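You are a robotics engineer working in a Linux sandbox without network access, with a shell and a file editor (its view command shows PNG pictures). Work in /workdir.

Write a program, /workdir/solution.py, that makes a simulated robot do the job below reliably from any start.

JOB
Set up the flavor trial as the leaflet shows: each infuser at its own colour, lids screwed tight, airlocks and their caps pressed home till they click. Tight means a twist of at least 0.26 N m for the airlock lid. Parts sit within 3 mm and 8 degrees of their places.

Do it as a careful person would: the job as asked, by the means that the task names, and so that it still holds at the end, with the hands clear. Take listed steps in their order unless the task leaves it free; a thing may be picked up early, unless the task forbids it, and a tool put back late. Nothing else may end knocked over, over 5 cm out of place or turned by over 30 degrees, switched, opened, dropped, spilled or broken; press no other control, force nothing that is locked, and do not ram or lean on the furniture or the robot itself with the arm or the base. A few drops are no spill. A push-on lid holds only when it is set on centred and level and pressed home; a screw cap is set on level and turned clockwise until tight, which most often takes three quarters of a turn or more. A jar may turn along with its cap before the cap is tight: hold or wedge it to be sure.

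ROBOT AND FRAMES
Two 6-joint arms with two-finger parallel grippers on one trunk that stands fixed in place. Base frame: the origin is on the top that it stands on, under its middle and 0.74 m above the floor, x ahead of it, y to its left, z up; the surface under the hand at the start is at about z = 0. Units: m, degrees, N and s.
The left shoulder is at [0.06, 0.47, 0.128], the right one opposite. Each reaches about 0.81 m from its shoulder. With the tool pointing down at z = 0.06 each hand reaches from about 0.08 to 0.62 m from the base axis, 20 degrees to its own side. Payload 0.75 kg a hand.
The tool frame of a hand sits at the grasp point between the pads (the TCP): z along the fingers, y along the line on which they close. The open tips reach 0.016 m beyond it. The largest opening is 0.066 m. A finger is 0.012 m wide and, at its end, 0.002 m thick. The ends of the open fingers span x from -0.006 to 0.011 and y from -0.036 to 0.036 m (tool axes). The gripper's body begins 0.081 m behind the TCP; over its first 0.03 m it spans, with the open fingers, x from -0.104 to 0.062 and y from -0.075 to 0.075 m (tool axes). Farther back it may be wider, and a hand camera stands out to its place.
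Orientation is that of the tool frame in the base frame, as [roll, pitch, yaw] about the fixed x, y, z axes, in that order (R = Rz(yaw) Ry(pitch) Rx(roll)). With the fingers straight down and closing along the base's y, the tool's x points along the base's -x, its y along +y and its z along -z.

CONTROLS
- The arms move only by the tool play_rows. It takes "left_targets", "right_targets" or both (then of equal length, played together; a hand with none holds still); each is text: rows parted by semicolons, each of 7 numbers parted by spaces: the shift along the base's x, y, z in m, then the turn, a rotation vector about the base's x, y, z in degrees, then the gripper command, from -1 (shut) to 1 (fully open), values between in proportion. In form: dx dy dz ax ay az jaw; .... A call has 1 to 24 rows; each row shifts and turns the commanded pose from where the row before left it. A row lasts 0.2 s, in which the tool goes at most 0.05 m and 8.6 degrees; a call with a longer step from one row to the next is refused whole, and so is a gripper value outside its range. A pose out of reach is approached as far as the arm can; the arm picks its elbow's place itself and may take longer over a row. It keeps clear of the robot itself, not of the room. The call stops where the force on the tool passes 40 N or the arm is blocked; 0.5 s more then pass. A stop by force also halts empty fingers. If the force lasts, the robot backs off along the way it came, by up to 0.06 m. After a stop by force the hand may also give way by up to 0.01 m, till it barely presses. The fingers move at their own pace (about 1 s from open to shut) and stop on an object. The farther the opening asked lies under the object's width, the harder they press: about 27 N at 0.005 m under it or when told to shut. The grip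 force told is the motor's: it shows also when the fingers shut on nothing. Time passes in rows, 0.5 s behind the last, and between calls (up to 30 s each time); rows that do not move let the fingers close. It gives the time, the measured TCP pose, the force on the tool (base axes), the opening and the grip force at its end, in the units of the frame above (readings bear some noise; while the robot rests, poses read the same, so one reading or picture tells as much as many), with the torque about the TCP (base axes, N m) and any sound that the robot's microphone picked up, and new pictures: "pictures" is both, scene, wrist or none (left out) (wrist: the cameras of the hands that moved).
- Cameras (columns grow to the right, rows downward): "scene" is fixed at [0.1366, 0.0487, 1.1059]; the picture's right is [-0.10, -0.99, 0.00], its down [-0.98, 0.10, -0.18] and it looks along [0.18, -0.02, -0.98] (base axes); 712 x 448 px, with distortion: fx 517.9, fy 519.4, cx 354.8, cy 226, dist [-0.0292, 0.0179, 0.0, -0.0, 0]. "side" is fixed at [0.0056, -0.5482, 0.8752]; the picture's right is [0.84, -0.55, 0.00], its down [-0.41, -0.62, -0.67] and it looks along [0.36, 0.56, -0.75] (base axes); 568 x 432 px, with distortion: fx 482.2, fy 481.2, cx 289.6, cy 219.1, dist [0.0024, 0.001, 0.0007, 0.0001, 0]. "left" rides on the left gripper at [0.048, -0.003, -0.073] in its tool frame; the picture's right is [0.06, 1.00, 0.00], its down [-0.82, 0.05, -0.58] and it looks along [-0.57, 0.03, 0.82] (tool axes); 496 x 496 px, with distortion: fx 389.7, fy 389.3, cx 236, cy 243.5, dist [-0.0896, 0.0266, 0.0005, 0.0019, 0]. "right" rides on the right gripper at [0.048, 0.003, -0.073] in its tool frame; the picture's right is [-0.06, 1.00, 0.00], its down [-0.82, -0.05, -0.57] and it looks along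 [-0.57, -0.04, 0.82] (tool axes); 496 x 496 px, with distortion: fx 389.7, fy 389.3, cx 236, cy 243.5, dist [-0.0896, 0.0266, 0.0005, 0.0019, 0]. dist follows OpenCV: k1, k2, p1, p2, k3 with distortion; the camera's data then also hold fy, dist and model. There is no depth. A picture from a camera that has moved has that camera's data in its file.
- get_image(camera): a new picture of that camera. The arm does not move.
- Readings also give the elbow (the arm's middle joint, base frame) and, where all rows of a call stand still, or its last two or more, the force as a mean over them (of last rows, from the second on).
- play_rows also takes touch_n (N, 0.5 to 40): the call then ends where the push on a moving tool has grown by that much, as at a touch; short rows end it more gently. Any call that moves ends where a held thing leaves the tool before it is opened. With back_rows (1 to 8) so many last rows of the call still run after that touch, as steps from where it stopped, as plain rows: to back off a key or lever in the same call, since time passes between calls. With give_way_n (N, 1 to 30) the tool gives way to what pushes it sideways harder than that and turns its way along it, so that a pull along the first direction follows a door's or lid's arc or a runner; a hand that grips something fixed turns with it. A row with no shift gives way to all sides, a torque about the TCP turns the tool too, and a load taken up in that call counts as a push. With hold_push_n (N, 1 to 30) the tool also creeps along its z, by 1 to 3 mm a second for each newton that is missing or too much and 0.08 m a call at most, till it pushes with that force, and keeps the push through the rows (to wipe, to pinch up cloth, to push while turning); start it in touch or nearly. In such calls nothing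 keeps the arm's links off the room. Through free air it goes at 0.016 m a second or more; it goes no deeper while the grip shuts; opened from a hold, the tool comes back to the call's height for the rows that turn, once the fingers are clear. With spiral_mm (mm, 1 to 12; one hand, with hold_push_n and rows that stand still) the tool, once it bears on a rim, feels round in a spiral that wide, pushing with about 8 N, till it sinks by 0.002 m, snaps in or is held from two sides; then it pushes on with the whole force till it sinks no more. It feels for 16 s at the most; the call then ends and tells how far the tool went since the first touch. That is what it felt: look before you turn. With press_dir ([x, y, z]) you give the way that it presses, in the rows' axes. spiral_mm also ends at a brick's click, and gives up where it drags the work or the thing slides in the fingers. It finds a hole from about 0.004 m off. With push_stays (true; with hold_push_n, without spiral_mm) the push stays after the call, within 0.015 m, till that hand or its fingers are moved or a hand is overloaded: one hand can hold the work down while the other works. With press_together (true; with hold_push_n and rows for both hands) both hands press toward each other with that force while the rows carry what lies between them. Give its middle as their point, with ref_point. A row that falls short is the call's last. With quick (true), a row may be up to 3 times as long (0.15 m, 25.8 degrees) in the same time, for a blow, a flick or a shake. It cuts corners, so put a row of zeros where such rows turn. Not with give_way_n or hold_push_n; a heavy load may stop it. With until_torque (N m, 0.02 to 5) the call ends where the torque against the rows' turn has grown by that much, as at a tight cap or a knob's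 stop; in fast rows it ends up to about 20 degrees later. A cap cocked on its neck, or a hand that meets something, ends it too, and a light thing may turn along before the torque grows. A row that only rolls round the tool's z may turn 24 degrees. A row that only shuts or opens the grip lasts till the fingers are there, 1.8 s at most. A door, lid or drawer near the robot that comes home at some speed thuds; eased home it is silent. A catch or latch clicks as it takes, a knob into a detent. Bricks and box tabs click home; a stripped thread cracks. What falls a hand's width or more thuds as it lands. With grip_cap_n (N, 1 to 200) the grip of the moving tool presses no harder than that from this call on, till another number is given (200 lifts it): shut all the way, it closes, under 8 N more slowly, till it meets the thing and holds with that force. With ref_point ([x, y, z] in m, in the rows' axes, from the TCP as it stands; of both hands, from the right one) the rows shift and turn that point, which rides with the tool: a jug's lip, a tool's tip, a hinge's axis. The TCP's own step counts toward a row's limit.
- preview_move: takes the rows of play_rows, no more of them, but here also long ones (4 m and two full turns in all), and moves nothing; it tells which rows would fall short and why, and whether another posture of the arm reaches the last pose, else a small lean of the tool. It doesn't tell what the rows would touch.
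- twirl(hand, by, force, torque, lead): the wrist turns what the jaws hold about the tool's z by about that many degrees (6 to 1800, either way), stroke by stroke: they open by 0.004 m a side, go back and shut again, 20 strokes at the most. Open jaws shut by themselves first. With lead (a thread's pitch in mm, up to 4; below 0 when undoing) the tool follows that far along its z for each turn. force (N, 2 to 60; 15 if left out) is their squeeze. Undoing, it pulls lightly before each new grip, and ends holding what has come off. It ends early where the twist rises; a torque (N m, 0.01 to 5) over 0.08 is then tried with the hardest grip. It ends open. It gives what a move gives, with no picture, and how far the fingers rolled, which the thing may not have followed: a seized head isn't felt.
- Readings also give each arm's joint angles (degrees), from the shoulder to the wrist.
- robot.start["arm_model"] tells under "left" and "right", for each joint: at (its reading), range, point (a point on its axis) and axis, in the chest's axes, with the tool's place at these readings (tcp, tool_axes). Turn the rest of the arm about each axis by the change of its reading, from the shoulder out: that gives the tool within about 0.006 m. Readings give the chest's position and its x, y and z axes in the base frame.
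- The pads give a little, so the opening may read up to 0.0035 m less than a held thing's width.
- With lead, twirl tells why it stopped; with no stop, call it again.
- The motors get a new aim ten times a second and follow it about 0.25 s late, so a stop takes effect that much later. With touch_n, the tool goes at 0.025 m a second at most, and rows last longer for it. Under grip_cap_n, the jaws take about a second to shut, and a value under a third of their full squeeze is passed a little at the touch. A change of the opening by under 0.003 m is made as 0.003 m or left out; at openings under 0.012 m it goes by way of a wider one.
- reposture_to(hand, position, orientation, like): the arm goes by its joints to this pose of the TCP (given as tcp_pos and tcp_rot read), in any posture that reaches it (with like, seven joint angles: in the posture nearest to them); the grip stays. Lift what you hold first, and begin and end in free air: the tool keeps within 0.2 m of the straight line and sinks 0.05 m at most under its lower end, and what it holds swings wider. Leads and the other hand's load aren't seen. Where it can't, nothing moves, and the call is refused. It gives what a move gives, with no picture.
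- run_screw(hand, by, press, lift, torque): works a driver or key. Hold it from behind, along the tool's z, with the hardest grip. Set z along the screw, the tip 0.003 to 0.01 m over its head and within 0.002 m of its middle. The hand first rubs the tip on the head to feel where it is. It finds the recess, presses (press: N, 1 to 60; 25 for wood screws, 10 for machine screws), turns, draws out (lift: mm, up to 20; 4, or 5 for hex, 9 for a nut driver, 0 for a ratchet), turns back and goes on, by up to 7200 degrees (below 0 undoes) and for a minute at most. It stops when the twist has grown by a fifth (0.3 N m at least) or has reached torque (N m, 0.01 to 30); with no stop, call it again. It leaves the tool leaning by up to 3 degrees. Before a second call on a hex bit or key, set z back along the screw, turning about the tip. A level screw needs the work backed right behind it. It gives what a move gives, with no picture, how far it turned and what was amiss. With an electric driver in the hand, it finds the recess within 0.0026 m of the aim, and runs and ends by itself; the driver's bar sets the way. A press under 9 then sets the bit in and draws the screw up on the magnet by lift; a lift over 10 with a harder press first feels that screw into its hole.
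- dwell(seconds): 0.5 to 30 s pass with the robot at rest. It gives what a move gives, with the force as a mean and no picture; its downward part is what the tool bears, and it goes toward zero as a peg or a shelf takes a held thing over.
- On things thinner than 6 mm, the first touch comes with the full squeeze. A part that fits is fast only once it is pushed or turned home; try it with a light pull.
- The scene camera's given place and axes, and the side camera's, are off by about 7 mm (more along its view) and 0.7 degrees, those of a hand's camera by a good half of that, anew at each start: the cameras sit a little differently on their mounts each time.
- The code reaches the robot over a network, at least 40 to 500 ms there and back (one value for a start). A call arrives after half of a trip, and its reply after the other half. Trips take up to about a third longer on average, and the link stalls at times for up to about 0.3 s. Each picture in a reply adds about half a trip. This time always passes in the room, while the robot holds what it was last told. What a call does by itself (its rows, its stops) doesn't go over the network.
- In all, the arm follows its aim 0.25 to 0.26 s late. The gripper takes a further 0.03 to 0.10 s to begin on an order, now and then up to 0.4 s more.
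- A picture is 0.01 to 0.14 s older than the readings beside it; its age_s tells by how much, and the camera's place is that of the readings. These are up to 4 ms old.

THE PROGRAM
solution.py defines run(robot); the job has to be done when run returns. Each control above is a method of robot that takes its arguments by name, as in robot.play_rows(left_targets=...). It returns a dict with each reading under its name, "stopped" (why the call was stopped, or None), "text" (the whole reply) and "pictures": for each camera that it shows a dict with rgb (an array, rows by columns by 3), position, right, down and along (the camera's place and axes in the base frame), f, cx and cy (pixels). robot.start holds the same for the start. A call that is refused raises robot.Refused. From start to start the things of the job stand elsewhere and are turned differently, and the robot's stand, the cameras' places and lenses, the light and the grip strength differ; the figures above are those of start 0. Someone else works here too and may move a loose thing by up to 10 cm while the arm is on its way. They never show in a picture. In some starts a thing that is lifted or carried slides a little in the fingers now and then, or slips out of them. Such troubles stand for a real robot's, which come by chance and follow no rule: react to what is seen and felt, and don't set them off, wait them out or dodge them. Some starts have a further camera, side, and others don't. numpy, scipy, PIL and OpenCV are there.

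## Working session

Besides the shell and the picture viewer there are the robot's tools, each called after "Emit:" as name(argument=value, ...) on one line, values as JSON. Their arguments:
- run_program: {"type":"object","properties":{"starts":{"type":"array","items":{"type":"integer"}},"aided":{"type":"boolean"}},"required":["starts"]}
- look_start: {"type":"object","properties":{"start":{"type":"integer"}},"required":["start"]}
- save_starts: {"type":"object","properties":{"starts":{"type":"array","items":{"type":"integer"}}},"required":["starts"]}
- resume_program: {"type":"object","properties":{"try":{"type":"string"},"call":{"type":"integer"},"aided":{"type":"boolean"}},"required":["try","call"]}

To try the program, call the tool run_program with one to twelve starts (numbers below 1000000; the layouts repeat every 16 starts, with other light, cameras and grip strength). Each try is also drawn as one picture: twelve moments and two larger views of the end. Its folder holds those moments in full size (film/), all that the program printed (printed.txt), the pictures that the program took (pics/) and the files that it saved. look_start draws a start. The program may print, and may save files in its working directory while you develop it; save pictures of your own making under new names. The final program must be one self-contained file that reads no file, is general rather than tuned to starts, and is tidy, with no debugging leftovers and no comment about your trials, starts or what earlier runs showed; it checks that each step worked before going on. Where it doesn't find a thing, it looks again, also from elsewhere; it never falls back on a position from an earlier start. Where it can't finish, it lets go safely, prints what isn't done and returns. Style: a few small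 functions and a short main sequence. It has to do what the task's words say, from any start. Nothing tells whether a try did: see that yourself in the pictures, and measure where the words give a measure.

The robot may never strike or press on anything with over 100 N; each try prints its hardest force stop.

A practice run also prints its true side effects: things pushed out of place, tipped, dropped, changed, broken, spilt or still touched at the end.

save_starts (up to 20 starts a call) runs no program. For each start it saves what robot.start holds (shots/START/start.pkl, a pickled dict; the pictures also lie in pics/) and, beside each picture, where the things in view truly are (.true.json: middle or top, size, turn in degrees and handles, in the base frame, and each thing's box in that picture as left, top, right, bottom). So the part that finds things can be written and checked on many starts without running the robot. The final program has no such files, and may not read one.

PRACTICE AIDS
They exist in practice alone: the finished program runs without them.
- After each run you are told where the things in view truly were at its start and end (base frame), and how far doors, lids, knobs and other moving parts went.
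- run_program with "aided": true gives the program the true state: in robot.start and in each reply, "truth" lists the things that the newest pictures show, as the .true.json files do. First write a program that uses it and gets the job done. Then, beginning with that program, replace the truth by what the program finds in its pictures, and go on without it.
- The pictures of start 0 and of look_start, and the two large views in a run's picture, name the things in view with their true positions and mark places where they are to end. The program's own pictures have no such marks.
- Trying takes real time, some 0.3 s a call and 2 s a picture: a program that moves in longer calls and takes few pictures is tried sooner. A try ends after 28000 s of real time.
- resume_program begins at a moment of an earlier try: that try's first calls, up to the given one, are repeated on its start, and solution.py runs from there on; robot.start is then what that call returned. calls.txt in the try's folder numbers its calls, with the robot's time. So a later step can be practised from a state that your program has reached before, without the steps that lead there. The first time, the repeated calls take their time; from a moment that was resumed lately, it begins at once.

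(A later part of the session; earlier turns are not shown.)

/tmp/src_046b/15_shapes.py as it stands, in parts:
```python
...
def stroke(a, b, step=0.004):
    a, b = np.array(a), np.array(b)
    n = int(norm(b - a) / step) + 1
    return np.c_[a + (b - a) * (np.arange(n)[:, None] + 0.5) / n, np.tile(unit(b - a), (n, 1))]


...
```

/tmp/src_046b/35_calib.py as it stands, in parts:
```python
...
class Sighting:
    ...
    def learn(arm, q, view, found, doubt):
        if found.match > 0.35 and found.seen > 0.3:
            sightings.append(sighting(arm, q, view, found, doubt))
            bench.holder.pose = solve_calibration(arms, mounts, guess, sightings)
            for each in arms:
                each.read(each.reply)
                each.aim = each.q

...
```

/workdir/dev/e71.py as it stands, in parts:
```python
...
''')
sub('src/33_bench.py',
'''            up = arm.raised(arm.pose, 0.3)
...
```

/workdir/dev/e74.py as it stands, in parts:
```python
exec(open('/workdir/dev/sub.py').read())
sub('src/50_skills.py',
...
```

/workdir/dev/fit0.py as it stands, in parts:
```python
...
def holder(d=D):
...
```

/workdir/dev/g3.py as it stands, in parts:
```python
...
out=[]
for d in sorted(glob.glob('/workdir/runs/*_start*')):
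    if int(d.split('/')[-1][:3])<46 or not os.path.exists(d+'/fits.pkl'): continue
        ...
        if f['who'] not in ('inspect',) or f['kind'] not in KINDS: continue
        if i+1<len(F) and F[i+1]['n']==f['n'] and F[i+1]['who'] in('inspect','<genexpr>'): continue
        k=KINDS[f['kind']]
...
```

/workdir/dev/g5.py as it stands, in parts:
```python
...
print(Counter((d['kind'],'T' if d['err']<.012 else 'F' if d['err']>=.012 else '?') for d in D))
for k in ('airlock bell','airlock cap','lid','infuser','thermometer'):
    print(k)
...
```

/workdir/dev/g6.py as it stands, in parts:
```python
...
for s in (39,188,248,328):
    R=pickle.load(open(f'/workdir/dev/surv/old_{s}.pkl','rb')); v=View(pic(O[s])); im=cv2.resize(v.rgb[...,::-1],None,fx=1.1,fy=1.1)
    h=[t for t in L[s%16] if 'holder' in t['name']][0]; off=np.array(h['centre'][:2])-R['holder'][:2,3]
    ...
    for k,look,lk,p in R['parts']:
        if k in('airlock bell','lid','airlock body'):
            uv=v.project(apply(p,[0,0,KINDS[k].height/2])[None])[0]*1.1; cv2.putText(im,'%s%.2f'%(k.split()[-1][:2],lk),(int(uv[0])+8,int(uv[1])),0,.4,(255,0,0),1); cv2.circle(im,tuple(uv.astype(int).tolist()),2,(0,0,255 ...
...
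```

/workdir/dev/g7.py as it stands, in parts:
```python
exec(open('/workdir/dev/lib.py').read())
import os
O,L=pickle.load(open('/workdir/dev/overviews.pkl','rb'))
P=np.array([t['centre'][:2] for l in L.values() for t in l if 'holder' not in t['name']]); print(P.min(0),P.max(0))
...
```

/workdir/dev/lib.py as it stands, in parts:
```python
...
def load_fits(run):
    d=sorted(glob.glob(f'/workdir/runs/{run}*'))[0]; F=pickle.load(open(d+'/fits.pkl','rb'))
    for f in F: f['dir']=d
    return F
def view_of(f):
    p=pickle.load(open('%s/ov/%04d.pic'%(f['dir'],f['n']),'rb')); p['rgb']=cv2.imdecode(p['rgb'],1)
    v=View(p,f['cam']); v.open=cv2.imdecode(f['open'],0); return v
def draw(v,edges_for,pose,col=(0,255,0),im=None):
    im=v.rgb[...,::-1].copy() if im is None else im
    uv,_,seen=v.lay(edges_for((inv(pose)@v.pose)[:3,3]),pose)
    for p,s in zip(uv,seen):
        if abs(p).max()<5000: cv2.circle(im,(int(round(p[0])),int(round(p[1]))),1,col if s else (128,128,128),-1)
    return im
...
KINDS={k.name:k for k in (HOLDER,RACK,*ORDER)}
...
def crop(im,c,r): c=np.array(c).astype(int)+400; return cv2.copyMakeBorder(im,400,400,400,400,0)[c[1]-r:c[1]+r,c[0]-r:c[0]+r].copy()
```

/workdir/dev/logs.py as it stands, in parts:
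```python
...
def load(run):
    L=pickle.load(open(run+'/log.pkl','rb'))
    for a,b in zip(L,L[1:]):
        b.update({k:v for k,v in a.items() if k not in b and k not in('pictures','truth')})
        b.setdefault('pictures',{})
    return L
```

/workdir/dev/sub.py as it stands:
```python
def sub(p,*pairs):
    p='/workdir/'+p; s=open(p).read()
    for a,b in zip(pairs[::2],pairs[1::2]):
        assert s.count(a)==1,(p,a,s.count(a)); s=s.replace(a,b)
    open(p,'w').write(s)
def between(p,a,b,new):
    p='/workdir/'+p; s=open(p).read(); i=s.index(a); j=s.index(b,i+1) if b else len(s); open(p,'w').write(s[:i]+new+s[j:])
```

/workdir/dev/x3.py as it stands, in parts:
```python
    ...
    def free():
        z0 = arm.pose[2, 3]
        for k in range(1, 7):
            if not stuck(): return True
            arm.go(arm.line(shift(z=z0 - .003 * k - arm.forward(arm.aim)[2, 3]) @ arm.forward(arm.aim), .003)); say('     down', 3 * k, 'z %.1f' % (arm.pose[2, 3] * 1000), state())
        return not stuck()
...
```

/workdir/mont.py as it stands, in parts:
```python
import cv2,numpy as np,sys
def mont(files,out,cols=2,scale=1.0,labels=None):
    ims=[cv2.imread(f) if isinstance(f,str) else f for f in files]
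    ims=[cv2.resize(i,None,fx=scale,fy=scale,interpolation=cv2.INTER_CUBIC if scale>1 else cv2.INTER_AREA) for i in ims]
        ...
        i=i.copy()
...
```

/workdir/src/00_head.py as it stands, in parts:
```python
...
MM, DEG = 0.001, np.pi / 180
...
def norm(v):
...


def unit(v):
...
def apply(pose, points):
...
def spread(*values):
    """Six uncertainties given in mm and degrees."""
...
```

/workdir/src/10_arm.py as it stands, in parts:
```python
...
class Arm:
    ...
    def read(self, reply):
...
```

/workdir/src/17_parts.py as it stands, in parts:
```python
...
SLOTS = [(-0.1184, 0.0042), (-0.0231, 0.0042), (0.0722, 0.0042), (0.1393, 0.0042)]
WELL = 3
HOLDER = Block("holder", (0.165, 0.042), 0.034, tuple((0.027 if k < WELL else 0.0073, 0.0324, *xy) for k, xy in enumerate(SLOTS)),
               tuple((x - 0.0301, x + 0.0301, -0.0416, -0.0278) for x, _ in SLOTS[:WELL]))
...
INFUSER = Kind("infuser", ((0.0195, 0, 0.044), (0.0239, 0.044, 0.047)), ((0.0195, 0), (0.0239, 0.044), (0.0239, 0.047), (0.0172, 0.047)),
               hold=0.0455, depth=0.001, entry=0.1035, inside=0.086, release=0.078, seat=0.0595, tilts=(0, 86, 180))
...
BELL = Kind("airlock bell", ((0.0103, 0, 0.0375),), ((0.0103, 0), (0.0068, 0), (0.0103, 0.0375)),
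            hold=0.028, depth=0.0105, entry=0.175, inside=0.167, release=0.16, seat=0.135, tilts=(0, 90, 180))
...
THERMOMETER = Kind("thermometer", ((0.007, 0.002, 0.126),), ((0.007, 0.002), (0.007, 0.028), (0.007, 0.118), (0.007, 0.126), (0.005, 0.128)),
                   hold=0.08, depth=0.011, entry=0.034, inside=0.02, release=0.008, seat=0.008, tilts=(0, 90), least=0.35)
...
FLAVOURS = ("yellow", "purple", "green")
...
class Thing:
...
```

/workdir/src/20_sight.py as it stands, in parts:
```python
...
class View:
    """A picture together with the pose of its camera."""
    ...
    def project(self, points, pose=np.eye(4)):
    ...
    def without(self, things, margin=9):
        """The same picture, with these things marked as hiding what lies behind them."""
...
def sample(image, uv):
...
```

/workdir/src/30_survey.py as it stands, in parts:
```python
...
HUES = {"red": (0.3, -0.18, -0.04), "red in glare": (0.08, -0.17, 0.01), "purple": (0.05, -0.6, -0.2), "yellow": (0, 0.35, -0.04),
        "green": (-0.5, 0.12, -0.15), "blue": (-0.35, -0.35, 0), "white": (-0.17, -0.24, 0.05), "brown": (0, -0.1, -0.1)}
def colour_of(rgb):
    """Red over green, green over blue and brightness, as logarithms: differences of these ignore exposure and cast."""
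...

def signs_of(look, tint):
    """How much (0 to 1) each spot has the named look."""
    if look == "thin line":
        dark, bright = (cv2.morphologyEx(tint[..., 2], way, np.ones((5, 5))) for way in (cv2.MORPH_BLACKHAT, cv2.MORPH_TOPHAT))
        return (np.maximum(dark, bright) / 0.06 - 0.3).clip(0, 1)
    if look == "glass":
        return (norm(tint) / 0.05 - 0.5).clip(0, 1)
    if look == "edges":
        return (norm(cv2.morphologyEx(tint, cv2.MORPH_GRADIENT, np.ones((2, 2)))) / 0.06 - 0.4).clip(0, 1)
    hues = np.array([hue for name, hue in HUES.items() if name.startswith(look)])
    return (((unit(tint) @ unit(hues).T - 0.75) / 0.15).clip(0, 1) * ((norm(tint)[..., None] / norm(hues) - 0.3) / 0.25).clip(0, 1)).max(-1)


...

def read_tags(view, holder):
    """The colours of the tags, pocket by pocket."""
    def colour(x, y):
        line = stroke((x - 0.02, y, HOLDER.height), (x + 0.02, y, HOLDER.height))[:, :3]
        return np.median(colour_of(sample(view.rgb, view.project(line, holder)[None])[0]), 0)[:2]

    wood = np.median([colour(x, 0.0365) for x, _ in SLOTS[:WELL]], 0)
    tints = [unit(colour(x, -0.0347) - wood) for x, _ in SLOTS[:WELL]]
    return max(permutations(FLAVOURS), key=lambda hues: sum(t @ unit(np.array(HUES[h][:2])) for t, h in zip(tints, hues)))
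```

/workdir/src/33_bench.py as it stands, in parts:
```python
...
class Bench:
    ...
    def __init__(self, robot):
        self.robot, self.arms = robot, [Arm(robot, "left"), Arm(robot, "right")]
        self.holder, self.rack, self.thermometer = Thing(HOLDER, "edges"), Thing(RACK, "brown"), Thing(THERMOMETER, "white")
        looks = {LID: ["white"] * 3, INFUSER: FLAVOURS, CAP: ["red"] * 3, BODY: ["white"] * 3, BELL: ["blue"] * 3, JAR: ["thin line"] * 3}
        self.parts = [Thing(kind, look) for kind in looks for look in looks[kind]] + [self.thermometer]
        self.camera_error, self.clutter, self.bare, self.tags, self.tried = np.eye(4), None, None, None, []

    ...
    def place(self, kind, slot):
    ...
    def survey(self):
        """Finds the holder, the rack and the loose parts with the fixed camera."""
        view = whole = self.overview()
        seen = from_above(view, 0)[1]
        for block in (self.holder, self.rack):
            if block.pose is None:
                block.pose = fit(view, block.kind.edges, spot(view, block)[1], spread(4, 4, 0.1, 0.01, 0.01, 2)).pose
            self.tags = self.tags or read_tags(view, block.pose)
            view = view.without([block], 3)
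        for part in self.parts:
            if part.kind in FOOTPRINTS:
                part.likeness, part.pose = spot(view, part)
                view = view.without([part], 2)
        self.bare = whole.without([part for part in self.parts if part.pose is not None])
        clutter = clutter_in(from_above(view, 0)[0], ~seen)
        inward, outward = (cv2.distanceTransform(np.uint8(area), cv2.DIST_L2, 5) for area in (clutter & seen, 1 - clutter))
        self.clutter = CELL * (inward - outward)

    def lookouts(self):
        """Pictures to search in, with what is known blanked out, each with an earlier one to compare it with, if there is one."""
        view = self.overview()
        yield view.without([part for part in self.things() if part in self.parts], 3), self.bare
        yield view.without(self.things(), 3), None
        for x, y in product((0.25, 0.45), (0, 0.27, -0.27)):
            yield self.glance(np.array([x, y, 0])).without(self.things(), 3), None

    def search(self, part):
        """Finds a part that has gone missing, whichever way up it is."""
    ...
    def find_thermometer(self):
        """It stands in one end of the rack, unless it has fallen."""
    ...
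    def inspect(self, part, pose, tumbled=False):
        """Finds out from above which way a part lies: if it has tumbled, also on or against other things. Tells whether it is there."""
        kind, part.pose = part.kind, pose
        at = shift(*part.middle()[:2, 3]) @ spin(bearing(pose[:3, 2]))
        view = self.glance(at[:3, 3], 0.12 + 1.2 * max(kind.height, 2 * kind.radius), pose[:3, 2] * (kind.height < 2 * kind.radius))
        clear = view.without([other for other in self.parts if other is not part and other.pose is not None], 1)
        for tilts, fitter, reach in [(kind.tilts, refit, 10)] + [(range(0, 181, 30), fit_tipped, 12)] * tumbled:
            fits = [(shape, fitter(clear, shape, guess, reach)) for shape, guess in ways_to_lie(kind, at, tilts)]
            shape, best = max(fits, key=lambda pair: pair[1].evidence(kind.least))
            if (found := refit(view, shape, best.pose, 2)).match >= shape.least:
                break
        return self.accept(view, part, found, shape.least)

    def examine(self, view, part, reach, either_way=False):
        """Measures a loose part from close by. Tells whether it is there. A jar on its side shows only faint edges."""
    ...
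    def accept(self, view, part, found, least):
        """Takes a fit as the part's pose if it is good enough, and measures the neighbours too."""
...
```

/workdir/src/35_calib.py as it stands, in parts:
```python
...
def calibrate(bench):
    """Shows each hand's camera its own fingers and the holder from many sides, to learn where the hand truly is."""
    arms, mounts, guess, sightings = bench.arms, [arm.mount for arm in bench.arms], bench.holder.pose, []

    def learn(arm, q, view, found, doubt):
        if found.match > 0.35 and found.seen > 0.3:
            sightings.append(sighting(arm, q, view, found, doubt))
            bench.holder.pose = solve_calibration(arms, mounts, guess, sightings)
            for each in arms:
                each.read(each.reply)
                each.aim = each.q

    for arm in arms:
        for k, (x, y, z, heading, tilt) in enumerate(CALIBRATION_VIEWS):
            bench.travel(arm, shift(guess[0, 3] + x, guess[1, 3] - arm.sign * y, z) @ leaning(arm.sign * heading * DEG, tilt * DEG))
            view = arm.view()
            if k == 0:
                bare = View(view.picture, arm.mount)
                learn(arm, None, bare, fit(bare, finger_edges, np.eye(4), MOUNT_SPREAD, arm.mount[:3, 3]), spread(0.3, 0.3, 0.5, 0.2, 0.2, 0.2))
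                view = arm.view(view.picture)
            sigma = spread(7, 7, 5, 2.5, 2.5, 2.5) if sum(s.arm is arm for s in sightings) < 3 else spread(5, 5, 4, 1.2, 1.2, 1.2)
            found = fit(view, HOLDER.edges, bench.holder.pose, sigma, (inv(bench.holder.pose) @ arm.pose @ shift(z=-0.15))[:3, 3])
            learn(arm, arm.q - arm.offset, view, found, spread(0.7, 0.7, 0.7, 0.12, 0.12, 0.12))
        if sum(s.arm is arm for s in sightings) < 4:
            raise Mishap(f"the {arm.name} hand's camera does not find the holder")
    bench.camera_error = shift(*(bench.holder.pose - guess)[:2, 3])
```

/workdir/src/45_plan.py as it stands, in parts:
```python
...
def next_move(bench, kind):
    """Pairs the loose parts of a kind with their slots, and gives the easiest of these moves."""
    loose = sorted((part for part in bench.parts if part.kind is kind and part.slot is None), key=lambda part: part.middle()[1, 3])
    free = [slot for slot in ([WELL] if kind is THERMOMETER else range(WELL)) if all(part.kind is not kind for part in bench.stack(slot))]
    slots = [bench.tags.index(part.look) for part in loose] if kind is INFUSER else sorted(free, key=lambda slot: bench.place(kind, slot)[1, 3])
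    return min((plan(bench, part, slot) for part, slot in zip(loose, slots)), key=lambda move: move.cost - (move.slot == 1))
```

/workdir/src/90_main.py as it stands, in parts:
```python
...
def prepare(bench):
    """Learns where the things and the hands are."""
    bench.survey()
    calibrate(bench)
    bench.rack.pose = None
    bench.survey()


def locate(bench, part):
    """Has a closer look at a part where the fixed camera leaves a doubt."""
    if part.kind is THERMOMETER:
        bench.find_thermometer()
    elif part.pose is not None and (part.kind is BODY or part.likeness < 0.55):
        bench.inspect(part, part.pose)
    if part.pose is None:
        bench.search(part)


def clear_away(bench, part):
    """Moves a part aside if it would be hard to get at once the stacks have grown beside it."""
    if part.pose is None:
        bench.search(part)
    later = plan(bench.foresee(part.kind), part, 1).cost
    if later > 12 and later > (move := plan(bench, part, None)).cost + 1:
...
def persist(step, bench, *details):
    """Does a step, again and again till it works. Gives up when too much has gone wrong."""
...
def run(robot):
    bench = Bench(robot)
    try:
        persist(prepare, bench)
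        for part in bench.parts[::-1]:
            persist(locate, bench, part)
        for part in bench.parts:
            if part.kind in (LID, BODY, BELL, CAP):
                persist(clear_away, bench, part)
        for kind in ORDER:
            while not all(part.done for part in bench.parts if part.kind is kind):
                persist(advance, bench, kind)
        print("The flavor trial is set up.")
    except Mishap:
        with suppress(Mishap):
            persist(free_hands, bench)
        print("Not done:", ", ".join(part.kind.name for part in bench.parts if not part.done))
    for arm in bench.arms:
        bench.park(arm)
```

View /workdir/v/a.png

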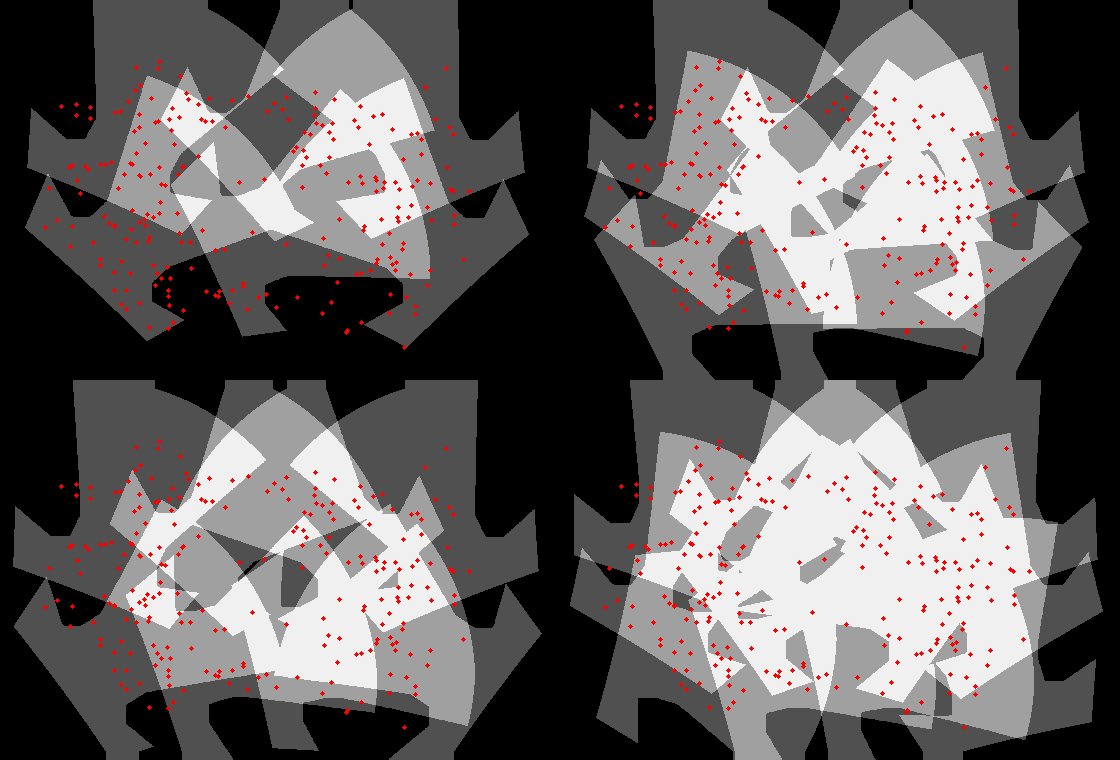

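```bash
cd /workdir && cat > dev/edit69.py <<'E'
exec(open('/workdir/dev/sub.py').read())
s=open('src/30_survey.py').read()
s=s[:s.index('def read_tags')]+'''def has_colour(view, part):
    """Whether a close picture shows the part's own colour within its outline, against what lies round it. Glass has none."""
    outline, near, far = (view.without([part], margin).open for margin in (1, 7, 31))
    if part.kind.glass or not (near > far).any():
        return True
    tint = np.median(colour_of(view.rgb[view.open > outline]), 0) - np.median(colour_of(view.rgb[near > far]), 0)
    return signs_of(part.look, tint) > 0 and norm(tint - HUES[part.look]) <= norm(tint - HUES["white"])


def tag_tints(view, holder):
    """How the tag of each pocket differs in colour from the holder's wood: not at all where one of them is out of sight."""
    lines = np.array([[stroke((x - 0.02, y, HOLDER.height), (x + 0.02, y, HOLDER.height))[:, :3] for x, _ in SLOTS[:WELL]] for y in (-0.0347, 0.0365)])
    uv = view.project(lines.reshape(-1, 3), holder).reshape(2 * WELL, -1, 2)
    tags, wood = np.median(colour_of(sample(view.rgb, uv)), 1).reshape(2, WELL, 3)
    return (tags - wood)[:, :2] * sample(view.open, uv).reshape(2, WELL, -1).all((0, 2))[:, None]


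def flavours_of(tints):
    """The colours, pocket by pocket, that agree best with the tints of the tags."""
    return max(permutations(FLAVOURS), key=lambda names: sum(tint @ unit(np.array(HUES[name][:2])) for tint, name in zip(tints, names)))


'''
open('src/30_survey.py','w').write(s)
sub('src/33_bench.py',
'self.camera_error, self.clutter, self.bare, self.tags, self.tried = np.eye(4), None, None, None, []',
'self.camera_error, self.clutter, self.bare, self.tags, self.tried = np.eye(4), None, None, np.zeros((WELL, 2)), []',
'''            self.tags = self.tags or read_tags(view, block.pose)
            view = view.without([block], 3)
''','''            view = view.without([block], 3)
        self.tags += tag_tints(whole, self.holder.pose)
''',
'for x, y in product((0.25, 0.45), (0, 0.27, -0.27)):','for x, y in product((0.15, 0.3, 0.45), (0.1, -0.1, 0.3, -0.3)):',
'''        return self.accept(view, part, found, shape.least)

    def examine''','''        return self.accept(view, part, found, shape.least if has_colour(view, replace(part, pose=found.pose)) else np.inf)

    def examine''')
sub('src/35_calib.py',
'''            learn(arm, arm.q - arm.offset, view, found, spread(0.7, 0.7, 0.7, 0.12, 0.12, 0.12))
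''','''            learn(arm, arm.q - arm.offset, view, found, spread(0.7, 0.7, 0.7, 0.12, 0.12, 0.12))
            bench.tags += tag_tints(view, found.pose) * (found.match > 0.35)
''',
'to learn where the hand truly is."""','to learn where the hand truly is. Reads the tags too."""')
sub('src/45_plan.py',
'''    slots = [bench.tags.index(part.look) for part in loose] if kind is INFUSER else sorted(free, key=lambda slot: bench.place(kind, slot)[1, 3])
''','''    free.sort(key=lambda slot: bench.place(kind, slot)[1, 3])
    slots = [flavours_of(bench.tags).index(part.look) for part in loose] if kind is INFUSER else free
''')
sub('src/90_main.py',
'def locate(bench, part):','def look_closer(bench, part):',
'''        bench.inspect(part, part.pose)
    if part.pose is None:
        bench.search(part)
''','''        bench.inspect(part, part.pose)


def locate(bench, part):
    """Finds a part if its place is not known."""
    if part.pose is None and part.kind is THERMOMETER:
        bench.find_thermometer()
    if part.pose is None:
        bench.search(part)
''',
'''    if part.pose is None:
        bench.search(part)
    later =''','''    locate(bench, part)
    later =''',
'''        if part.pose is None:
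            locate(bench, part)
''','''        locate(bench, part)
''',
'''        for part in bench.parts[::-1]:
            persist(locate, bench, part)
''','''        for step, part in product((look_closer, locate), bench.parts[::-1]):
            persist(step, bench, part)
''')
E
python3 dev/edit69.py && diff -r old/src_068 src | head -150; cat src/15_shapes.py | head -40; cat src/00_head.py
```

```text
diff -r old/src_068/30_survey.py src/30_survey.py
93,97c93,99
< def read_tags(view, holder):
<     """The colours of the tags, pocket by pocket."""
<     def colour(x, y):
<         line = stroke((x - 0.02, y, HOLDER.height), (x + 0.02, y, HOLDER.height))[:, :3]
<         return np.median(colour_of(sample(view.rgb, view.project(line, holder)[None])[0]), 0)[:2]
---
> def has_colour(view, part):
>     """Whether a close picture shows the part's own colour within its outline, against what lies round it. Glass has none."""
>     outline, near, far = (view.without([part], margin).open for margin in (1, 7, 31))
>     if part.kind.glass or not (near > far).any():
>         return True
>     tint = np.median(colour_of(view.rgb[view.open > outline]), 0) - np.median(colour_of(view.rgb[near > far]), 0)
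>     return signs_of(part.look, tint) > 0 and norm(tint - HUES[part.look]) <= norm(tint - HUES["white"])
99,101c101,112
<     wood = np.median([colour(x, 0.0365) for x, _ in SLOTS[:WELL]], 0)
<     tints = [unit(colour(x, -0.0347) - wood) for x, _ in SLOTS[:WELL]]
<     return max(permutations(FLAVOURS), key=lambda hues: sum(t @ unit(np.array(HUES[h][:2])) for t, h in zip(tints, hues)))
---
> 
> def tag_tints(view, holder):
>     """How the tag of each pocket differs in colour from the holder's wood: not at all where one of them is out of sight."""
>     lines = np.array([[stroke((x - 0.02, y, HOLDER.height), (x + 0.02, y, HOLDER.height))[:, :3] for x, _ in SLOTS[:WELL]] for y in (-0.0347, 0.0365)])
>     uv = view.project(lines.reshape(-1, 3), holder).reshape(2 * WELL, -1, 2)
>     tags, wood = np.median(colour_of(sample(view.rgb, uv)), 1).reshape(2, WELL, 3)
>     return (tags - wood)[:, :2] * sample(view.open, uv).reshape(2, WELL, -1).all((0, 2))[:, None]
> 
> 
> def flavours_of(tints):
>     """The colours, pocket by pocket, that agree best with the tints of the tags."""
>     return max(permutations(FLAVOURS), key=lambda names: sum(tint @ unit(np.array(HUES[name][:2])) for tint, name in zip(tints, names)))
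diff -r old/src_068/33_bench.py src/33_bench.py
11c11
<         self.camera_error, self.clutter, self.bare, self.tags, self.tried = np.eye(4), None, None, None, []
---
>         self.camera_error, self.clutter, self.bare, self.tags, self.tried = np.eye(4), None, None, np.zeros((WELL, 2)), []
45d44
<             self.tags = self.tags or read_tags(view, block.pose)
46a46
>         self.tags += tag_tints(whole, self.holder.pose)
61c61
<         for x, y in product((0.25, 0.45), (0, 0.27, -0.27)):
---
>         for x, y in product((0.15, 0.3, 0.45), (0.1, -0.1, 0.3, -0.3)):
174c174
<         return self.accept(view, part, found, shape.least)
---
>         return self.accept(view, part, found, shape.least if has_colour(view, replace(part, pose=found.pose)) else np.inf)
diff -r old/src_068/35_calib.py src/35_calib.py
44c44
<     """Shows each hand's camera its own fingers and the holder from many sides, to learn where the hand truly is."""
---
>     """Shows each hand's camera its own fingers and the holder from many sides, to learn where the hand truly is. Reads the tags too."""
65a66
>             bench.tags += tag_tints(view, found.pose) * (found.match > 0.35)
diff -r old/src_068/45_plan.py src/45_plan.py
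129c129,130
<     slots = [bench.tags.index(part.look) for part in loose] if kind is INFUSER else sorted(free, key=lambda slot: bench.place(kind, slot)[1, 3])
---
>     free.sort(key=lambda slot: bench.place(kind, slot)[1, 3])
>     slots = [flavours_of(bench.tags).index(part.look) for part in loose] if kind is INFUSER else free
diff -r old/src_068/90_main.py src/90_main.py
11c11
< def locate(bench, part):
---
> def look_closer(bench, part):
16a17,22
> 
> 
> def locate(bench, part):
>     """Finds a part if its place is not known."""
>     if part.pose is None and part.kind is THERMOMETER:
>         bench.find_thermometer()
23,24c29
<     if part.pose is None:
<         bench.search(part)
---
>     locate(bench, part)
36,37c41
<         if part.pose is None:
<             locate(bench, part)
---
>         locate(bench, part)
78,79c82,83
<         for part in bench.parts[::-1]:
<             persist(locate, bench, part)
---
>         for step, part in product((look_closer, locate), bench.parts[::-1]):
>             persist(step, bench, part)
# ---------------------------------------------------------------- shapes and their edges

def ring(radius, z, x=0.0, y=0.0):
    a = np.linspace(0, 2 * np.pi, int(16 + 1000 * radius), endpoint=False)
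    c, s = np.cos(a), np.sin(a)
    return np.c_[x + radius * c, y + radius * s, z + 0 * a, -s, c, 0 * a]


def stroke(a, b, step=0.004):
    a, b = np.array(a), np.array(b)
    n = int(norm(b - a) / step) + 1
    return np.c_[a + (b - a) * (np.arange(n)[:, None] + 0.5) / n, np.tile(unit(b - a), (n, 1))]


def rectangle(x0, x1, y0, y1, z, step=0.006):
    corners = [(x0, y0, z), (x1, y0, z), (x1, y1, z), (x0, y1, z)]
    return np.vstack([stroke(corners[k - 1], corners[k], step) for k in range(4)])


def turned_edges(walls, rings, eye, glass=False):
    """Points and directions of the edges that a stack of cylinders (radius, from, to) shows to an eye."""
    edges = [ring(*r) for r in rings]
    for radius, z0, z1 in walls:
        graze = np.arccos(min(radius / norm(eye[:2]), 1))
        for a in bearing(eye) + np.array([-graze, graze]) if graze else ():
            x, y = radius * np.cos(a), radius * np.sin(a)
            foreshortening = norm(unit(eye - (x, y, (z0 + z1) / 2))[:2]) + 0.01
            edges.append(stroke((x, y, z0), (x, y, z1), min(radius / 3, 0.004) / foreshortening))
    edges = np.vstack(edges)
    rays = edges[:, None, :3] + unit(eye - edges[:, None, :3]) * np.geomspace(0.001, 0.08, 16)[:, None]
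    hidden = np.zeros(len(edges), bool)
    for radius, z0, z1 in () if glass else walls:
        hidden |= ((norm(rays[..., :2]) < radius - 0.0003) & (rays[..., 2] > z0) & (rays[..., 2] < z1)).any(1)
    return edges[~hidden]


def finger_edges(eye=None):
    """The outline that the open fingers show to the hand's camera, in the tool frame."""
    corners = np.array([[-0.0109, 0.033, -0.0355], [-0.0023, 0.033, 0.0145], [0.008, 0.033, 0.0145], [0.0144, 0.0389, -0.0105]])
    return np.vstack([stroke(a * side, b * side, 0.0015) for side in ([1, 1, 1], [1, -1, 1]) for a, b in zip(corners, corners[1:])])
"""Sets up the flavor trial in the leaflet's order: jars, infusers, lids, airlock bodies, bells, caps, thermometer.

Poses are 4 x 4 matrices, lengths metres, angles radians. A part's own frame has its origin in the middle of its foot
and z up its axis.
"""
import re
from contextlib import suppress
from copy import copy
from dataclasses import dataclass, replace
from itertools import permutations, product

import cv2
import numpy as np
from numpy.linalg import inv
from scipy.optimize import least_squares
from scipy.spatial import cKDTree
from scipy.spatial.transform import Rotation

MM, DEG = 0.001, np.pi / 180
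UP = np.array([0.0, 0.0, 1.0])


class Mishap(Exception):
    """A step did not work out."""


class Slip(Mishap):
    """A part is no longer between the fingers."""


# ---------------------------------------------------------------- geometry

def norm(v):
    return np.linalg.norm(v, axis=-1)


def unit(v):
    return v / np.maximum(norm(v), 1e-12)[..., None]


def shift(x=0.0, y=0.0, z=0.0):
    return np.array([[1, 0, 0, x], [0, 1, 0, y], [0, 0, 1, z], [0, 0, 0, 1.0]])


def pitch(a):
    c, s = np.cos(a), np.sin(a)
    return np.array([[c, 0, s, 0], [0, 1, 0, 0], [-s, 0, c, 0], [0, 0, 0, 1]])


def spin(a):
    c, s = np.cos(a), np.sin(a)
    return np.array([[c, -s, 0, 0], [s, c, 0, 0], [0, 0, 1, 0], [0, 0, 0, 1]])


def motion(twist, pivot=np.zeros(3)):
    """The pose (or poses) that a shift and a rotation vector about the pivot lead to."""
    pose = np.zeros(twist.shape[:-1] + (4, 4))
    pose[..., :3, :3] = turn = Rotation.from_rotvec(twist[..., 3:]).as_matrix()
    pose[..., :3, 3] = twist[..., :3] + pivot - turn @ pivot
    pose[..., 3, 3] = 1
    return pose


def twist_of(pose):
    return np.r_[pose[:3, 3], Rotation.from_matrix(pose[:3, :3]).as_rotvec()]


def apply(pose, points):
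    return np.asarray(points) @ pose[..., :3, :3].swapaxes(-1, -2) + (pose[..., None, :3, 3] if pose.ndim > 2 else pose[:3, 3])


def bearing(v):
    return np.arctan2(v[..., 1], v[..., 0])


def apart(a, b):
    """The level distance between two poses."""
    return norm(a[:2, 3] - b[:2, 3])


def on_table(pose):
    return shift(*pose[:2, 3]) @ spin(bearing(pose[:3, 0]))


def askew(pose):
    return pose[2, 2] < np.cos(9 * DEG)


def angle_between(a, b):
    return np.arccos(np.clip((np.sum(a[:3, :3] * b[:3, :3]) - 1) / 2, -1, 1))


def excess(value, easy, step):
    return (np.maximum(value - easy, 0) / step)**2


def spread(*values):
    """Six uncertainties given in mm and degrees."""
    return np.array(values) * np.repeat([MM, DEG], 3)
```

```bash
cd /workdir && cat > dev/g8.py <<'E'
exec(open('/workdir/dev/lib.py').read())
import os
from collections import Counter
cv2.setNumThreads(1); np.set_printoptions(precision=2)
LOOK={'airlock bell':'blue','airlock cap':'red','lid':'white','airlock body':'white','thermometer':'white'}
INF={'ginger':'yellow','berry':'purple','mint':'green'}
C=Counter(); rej=[]; margins=[]
O,L=pickle.load(open('/workdir/dev/overviews.pkl','rb'))
def pic(f):
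    p=json.load(open(f+'.json')); p['rgb']=cv2.imread(f+'.png')[...,::-1].copy(); return p
def margin(t):
    sc=sorted(((sum(a@unit(np.array(HUES[h][:2])) for a,h in zip(t,n)),n) for n in permutations(FLAVOURS)),reverse=True); return sc[0][0]-sc[1][0]
if sys.argv[1]=='tags':
    M=[]
    for s in O:
        R=pickle.load(open(f'/workdir/dev/surv/old_{s}.pkl','rb')); t=tag_tints(View(pic(O[s])),R['holder']); C[flavours_of(t)]+=1; M.append((margin(t),s))
    print(C,sorted(M)[:6])
    C=Counter(); M=[]
    for d in sorted(glob.glob('/workdir/runs/06[0-2]_start*')):
        T=[]
        for f in pickle.load(open(d+'/fits.pkl','rb')):
            if f['who']=='calibrate' and f['kind']=='holder' and f['match']>.35: f['dir']=d; T.append(tag_tints(view_of(f),f['pose']))
        t=sum(T); C[flavours_of(t)]+=1; M.append(round(margin(t),1))
    print(C,sorted(M)); print(t)
else:
  for d in sorted(glob.glob('/workdir/runs/*_start*')):
    r=int(d.split('/')[-1][:3])
    if r<46 or not os.path.exists(d+'/fits.pkl'): continue
    F=pickle.load(open(d+'/fits.pkl','rb'))
    for i,f in enumerate(F):
        if f['who'] not in ('inspect','examine') or f['kind'] not in KINDS or f['kind'] in('jar','holder','rack'): continue
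        if f['who']=='examine' and (r<60 or (i and F[i-1]['who']=='examine')): continue
        if f['who']=='inspect' and i+1<len(F) and F[i+1]['n']==f['n'] and F[i+1]['who'] in('inspect','<genexpr>'): continue
        if f['match']<0.36: continue
        k=KINDS[f['kind']]; f['dir']=d; tr=f['truth']; c=apply(f['pose'],[0,0,k.height/2]); err=norm(c-tr['centre']) if tr else np.nan
        look=LOOK.get(k.name) or INF[tr['name'].split()[0]]
        v=view_of(f); ok=bool(has_colour(v,Thing(k,look,f['pose'])))
        C[f['who'],k.name,'T' if err<.012 else '?',ok]+=1
        if not ok:
            im=draw(v,k.edges,f['pose']); im=cv2.resize(crop(im,v.project(c[None])[0],110),(170,170)); cv2.putText(im,'%s %s %s %.0f'%(d.split('/')[-1].replace('_start',':'),f['n'],k.name.split()[-1][:4],err*1000),(2,12),0,.38,(0,255,255),1); rej.append(im)
  for k in sorted(C): print(k,C[k])
  while len(rej)%8: rej.append(0*rej[0])
  cv2.imwrite('v/a.png',np.vstack([np.hstack(rej[i:i+8]) for i in range(0,min(len(rej),64),8)]))
E
export OMP_NUM_THREADS=1 OPENBLAS_NUM_THREADS=1; timeout 500 python3 dev/g8.py tags > dev/g8a.log 2>&1 & timeout 500 python3 dev/g8.py col; wait; cat dev/g8a.log
```

```text
('examine', 'airlock bell', 'T', False) 6
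('examine', 'airlock bell', 'T', True) 132
('examine', 'airlock body', '?', True) 41
('examine', 'airlock body', 'T', True) 129
('examine', 'airlock cap', '?', False) 1
('examine', 'airlock cap', '?', True) 82
('examine', 'airlock cap', 'T', True) 42
('examine', 'infuser', 'T', True) 114
('examine', 'lid', '?', True) 51
('examine', 'lid', 'T', True) 86
('examine', 'thermometer', 'T', False) 29
('examine', 'thermometer', 'T', True) 32
('inspect', 'airlock bell', '?', False) 1
('inspect', 'airlock bell', 'T', True) 13
('inspect', 'airlock body', '?', False) 1
('inspect', 'airlock body', '?', True) 162
('inspect', 'airlock body', 'T', True) 291
('inspect', 'airlock cap', '?', False) 2
('inspect', 'airlock cap', '?', True) 19
('inspect', 'airlock cap', 'T', True) 3
('inspect', 'infuser', '?', False) 1
('inspect', 'infuser', '?', True) 3
('inspect', 'infuser', 'T', True) 29
('inspect', 'lid', '?', False) 1
('inspect', 'lid', '?', True) 11
('inspect', 'lid', 'T', True) 14
('inspect', 'thermometer', '?', False) 6
('inspect', 'thermometer', '?', True) 10
('inspect', 'thermometer', 'T', True) 5
Traceback (most recent call last):
  File "/workdir/dev/g8.py", line 16, in <module>
    R=pickle.load(open(f'/workdir/dev/surv/old_{s}.pkl','rb')); t=tag_tints(View(pic(O[s])),R['holder']); C[flavours_of(t)]+=1; M.append((margin(t),s))
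                                                                  ~~~~~~~~~^^^^^^^^^^^^^^^^^^^^^^^^^^^^^
  File "<string>", line 682, in tag_tints
ValueError: setting an array element with a sequence. The requested array has an inhomogeneous shape after 2 dimensions. The detected shape was (2, 3) + inhomogeneous part.
```

View /workdir/v/a.png

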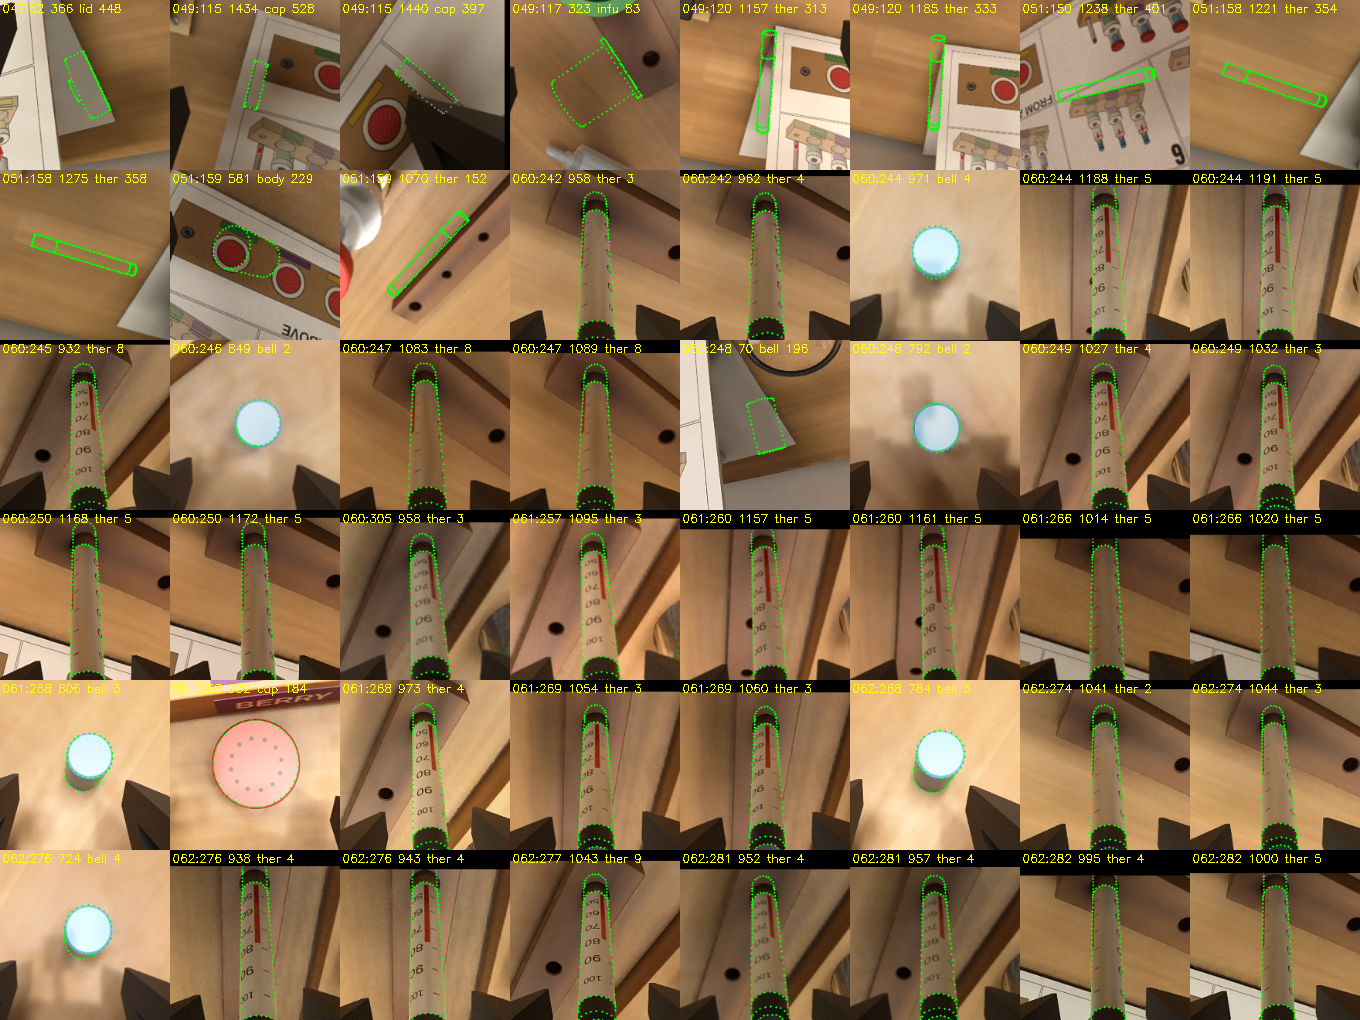

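```bash
cd /workdir && cat > dev/edit69b.py <<'E'
exec(open('/workdir/dev/sub.py').read())
sub('src/30_survey.py',
'''def signs_of(look, tint):''','''def hues_of(look):
    return np.array([hue for name, hue in HUES.items() if name.startswith(look)])


def signs_of(look, tint):''',
'''    hues = np.array([hue for name, hue in HUES.items() if name.startswith(look)])
    return (((''','''    hues = hues_of(look)
    return (((''',
'''    return signs_of(part.look, tint) > 0 and norm(tint - HUES[part.look]) <= norm(tint - HUES["white"])
''','''    own, white = (max(unit(hues_of(look)[:, :2]) @ tint[:2]) for look in (part.look, "white"))
    return signs_of(part.look, tint) > 0 and own >= white
''',
'''    lines = np.array([[stroke((x - 0.02, y, HOLDER.height), (x + 0.02, y, HOLDER.height))[:, :3] for x, _ in SLOTS[:WELL]] for y in (-0.0347, 0.0365)])
    uv = view.project(lines.reshape(-1, 3), holder).reshape(2 * WELL, -1, 2)
''','''    points = [(x + along, y, HOLDER.height) for y in (-0.0347, 0.0365) for x, _ in SLOTS[:WELL] for along in np.linspace(-0.02, 0.02, 11)]
    uv = view.project(points, holder).reshape(2 * WELL, -1, 2)
''',
'tint @ unit(np.array(HUES[name][:2]))','tint @ unit(hues_of(name)[0, :2])')
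E
python3 dev/edit69b.py; export OMP_NUM_THREADS=1 OPENBLAS_NUM_THREADS=1; sed -i "s/        if not ok:/        if not ok and not (f['who']=='examine' and k is THERMOMETER):/" dev/g8.py; timeout 500 python3 dev/g8.py tags > dev/g8a.log 2>&1 & timeout 500 python3 dev/g8.py col; wait; cat dev/g8a.log
```

```text
('examine', 'airlock bell', 'T', False) 2
('examine', 'airlock bell', 'T', True) 136
('examine', 'airlock body', '?', True) 41
('examine', 'airlock body', 'T', True) 129
('examine', 'airlock cap', '?', True) 83
('examine', 'airlock cap', 'T', True) 42
('examine', 'infuser', 'T', True) 114
('examine', 'lid', '?', True) 51
('examine', 'lid', 'T', True) 86
('examine', 'thermometer', 'T', False) 29
('examine', 'thermometer', 'T', True) 32
('inspect', 'airlock bell', '?', False) 1
('inspect', 'airlock bell', 'T', True) 13
('inspect', 'airlock body', '?', False) 1
('inspect', 'airlock body', '?', True) 162
('inspect', 'airlock body', 'T', True) 291
('inspect', 'airlock cap', '?', False) 2
('inspect', 'airlock cap', '?', True) 19
('inspect', 'airlock cap', 'T', True) 3
('inspect', 'infuser', '?', False) 1
('inspect', 'infuser', '?', True) 3
('inspect', 'infuser', 'T', True) 29
('inspect', 'lid', '?', False) 1
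('inspect', 'lid', '?', True) 11
('inspect', 'lid', 'T', True) 14
('inspect', 'thermometer', '?', False) 6
('inspect', 'thermometer', '?', True) 10
('inspect', 'thermometer', 'T', True) 5
Counter({('yellow', 'purple', 'green'): 209}) [(np.float64(0.11469372339584616), 328), (np.float64(0.20956112541973038), 322), (np.float64(0.25331158608538407), 48), (np.float64(0.27167208269290277), 40), (np.float64(0.2817609725374297), 329), (np.float64(0.28702054534278687), 268)]
Counter({('yellow', 'purple', 'green'): 36}) [np.float64(4.7), np.float64(4.8), np.float64(4.8), np.float64(5.0), np.float64(5.1), np.float64(5.3), np.float64(5.3), np.float64(5.4), np.float64(5.5), np.float64(5.8), np.float64(6.1), np.float64(6.2), np.float64(6.7), np.float64(6.9), np.float64(6.9), np.float64(7.0), np.float64(7.0), np.float64(7.5), np.float64(7.6), np.float64(7.6), np.float64(7.6), np.float64(7.7), np.float64(7.8), np.float64(7.9), np.float64(8.0), np.float64(8.1), np.float64(8.2), np.float64(8.2), np.float64(8.3), np.float64(8.3), np.float64(8.6), np.float64(8.7), np.float64(9.0), np.float64(9.0), np.float64(9.2), np.float64(9.2)]
[[-0.36  3.59]
 [ 1.93 -8.08]
 [-4.42  0.69]]
```

View /workdir/v/a.png

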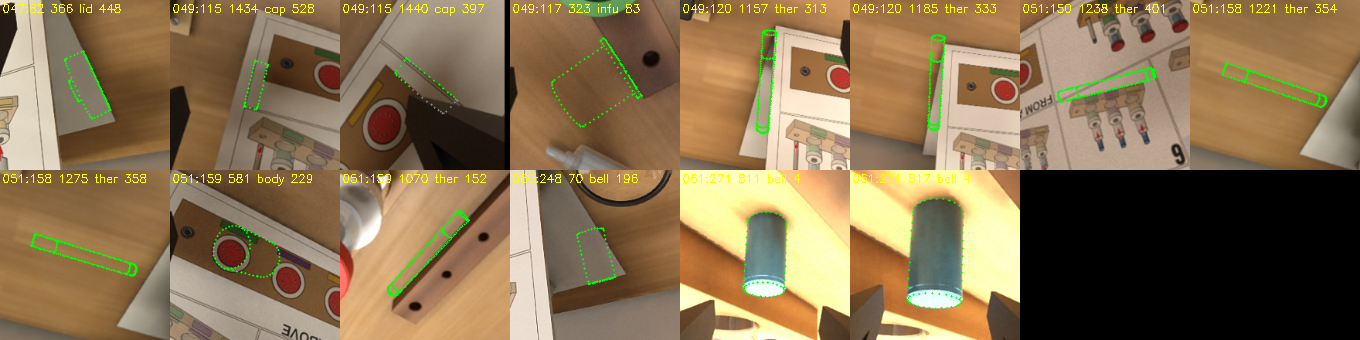

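```bash
cd /workdir && cat > dev/edit69c.py <<'E'
exec(open('/workdir/dev/sub.py').read())
sub('src/30_survey.py',
'''    own, white = (max(unit(hues_of(look)[:, :2]) @ tint[:2]) for look in (part.look, "white"))
    return signs_of(part.look, tint) > 0 and own >= white
''','''    own, white = (max(unit(hues_of(look)[:, :2]) @ tint[:2]) for look in (part.look, "white"))
    return signs_of(part.look, tint) > 0 and (own >= white or own > 0.5)
''')
sub('src/33_bench.py',
'''        return self.accept(view, part, found, shape.least if has_colour(view, replace(part, pose=found.pose)) else np.inf)
''','''        if not has_colour(view, replace(part, pose=found.pose)):
            found.match = 0
        return self.accept(view, part, found, shape.least)
''')
E
python3 dev/edit69c.py; export OMP_NUM_THREADS=1 OPENBLAS_NUM_THREADS=1; timeout 500 python3 dev/g8.py col | grep False; cat dev/cfg.json; ./build.sh dev/log.py; python3 -c "import ast;ast.parse(open('/workdir/solution.py').read())"; wc -l solution.py
```

```text
('examine', 'airlock bell', 'T', False) 1
('examine', 'thermometer', 'T', False) 29
('inspect', 'airlock bell', '?', False) 1
('inspect', 'airlock body', '?', False) 1
('inspect', 'airlock cap', '?', False) 2
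('inspect', 'infuser', '?', False) 1
('inspect', 'lid', '?', False) 1
('inspect', 'thermometer', '?', False) 6
{"mishaps":14}
1688 solution.py
1688 solution.py
```

```bash
cd /workdir && cat > dev/g9.py <<'E'
exec(open('/workdir/dev/lib.py').read())
import os
np.set_printoptions(precision=2)
def tint_of(view,part):
    outline, near, far = (view.without([part], margin).open for margin in (1, 7, 31))
    a,b=np.median(colour_of(view.rgb[view.open > outline]), 0), np.median(colour_of(view.rgb[near > far]), 0); return a-b,a,b
out=[]
for d in sorted(glob.glob('/workdir/runs/06[0-2]_start*')):
    for f in pickle.load(open(d+'/fits.pkl','rb')):
        if f['kind']=='airlock bell' and f['who'] in('examine','inspect') and f['match']>.4:
            f['dir']=d; t,a,b=tint_of(view_of(f),Thing(BELL,'blue',f['pose']))
            out.append((np.arctan2(-t[1],-t[0])/DEG,unit(t)@unit(np.array(HUES['blue'])),d[-12:],f['n'],t,a,b))
for o in sorted(out,key=lambda o:-o[0])[:8]: print('%.0f %.2f'%o[:2],*o[2:])
print()
for o in sorted(out,key=lambda o:o[1])[:6]: print('%.0f %.2f'%o[:2],*o[2:])
print()
for o in sorted(out,key=lambda o:-o[5][0])[:6]: print('%.0f %.2f'%o[:2],*o[2:])
E
timeout 300 python3 dev/g9.py
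```

```text
60 0.92 061_start271 811 [-0.26 -0.44 -0.16] [-0.14  0.02  1.71] [0.11 0.46 1.87]
55 0.92 060_start248 70 [-0.2  -0.29  0.13] [0.11 0.13 1.65] [0.31 0.42 1.53]
50 0.92 061_start271 817 [-0.32 -0.39 -0.2 ] [-0.1   0.08  1.64] [0.23 0.47 1.84]
50 0.92 061_start271 817 [-0.33 -0.39 -0.2 ] [-0.1   0.08  1.64] [0.23 0.47 1.84]
49 0.98 061_start268 812 [-0.22 -0.25  0.07] [-0.04  0.    1.94] [0.17 0.25 1.87]
49 0.98 061_start268 812 [-0.22 -0.25  0.07] [-0.04  0.    1.94] [0.17 0.25 1.87]
47 0.97 062_start268 756 [-0.52 -0.55  0.19] [-0.25 -0.13  1.75] [0.27 0.43 1.55]
47 0.98 062_start268 789 [-0.26 -0.28  0.08] [-0.08 -0.03  1.93] [0.18 0.25 1.85]

44 0.88 061_start267 766 [-0.44 -0.42 -0.32] [-0.17  0.01  1.44] [0.27 0.44 1.76]
44 0.88 061_start267 766 [-0.44 -0.42 -0.32] [-0.16  0.01  1.44] [0.27 0.44 1.76]
46 0.92 060_start240 1006 [-0.46 -0.49 -0.3 ] [-0.19 -0.05  1.48] [0.27 0.43 1.78]
46 0.92 060_start240 1006 [-0.46 -0.49 -0.29] [-0.19 -0.05  1.48] [0.27 0.43 1.78]
47 0.92 062_start272 786 [-0.45 -0.48 -0.29] [-0.14  0.    1.43] [0.31 0.48 1.71]
47 0.92 062_start272 786 [-0.46 -0.48 -0.29] [-0.15  0.    1.43] [0.31 0.48 1.71]

55 0.92 060_start248 70 [-0.2  -0.29  0.13] [0.11 0.13 1.65] [0.31 0.42 1.53]
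49 0.98 061_start268 812 [-0.22 -0.25  0.07] [-0.04  0.    1.94] [0.17 0.25 1.87]
49 0.98 061_start268 812 [-0.22 -0.25  0.07] [-0.04  0.    1.94] [0.17 0.25 1.87]
47 0.98 062_start268 789 [-0.26 -0.28  0.08] [-0.08 -0.03  1.93] [0.18 0.25 1.85]
47 0.98 062_start268 789 [-0.26 -0.28  0.08] [-0.08 -0.03  1.93] [0.18 0.25 1.85]
46 0.98 061_start268 806 [-0.27 -0.28  0.08] [-0.09 -0.02  1.93] [0.18 0.26 1.86]
```

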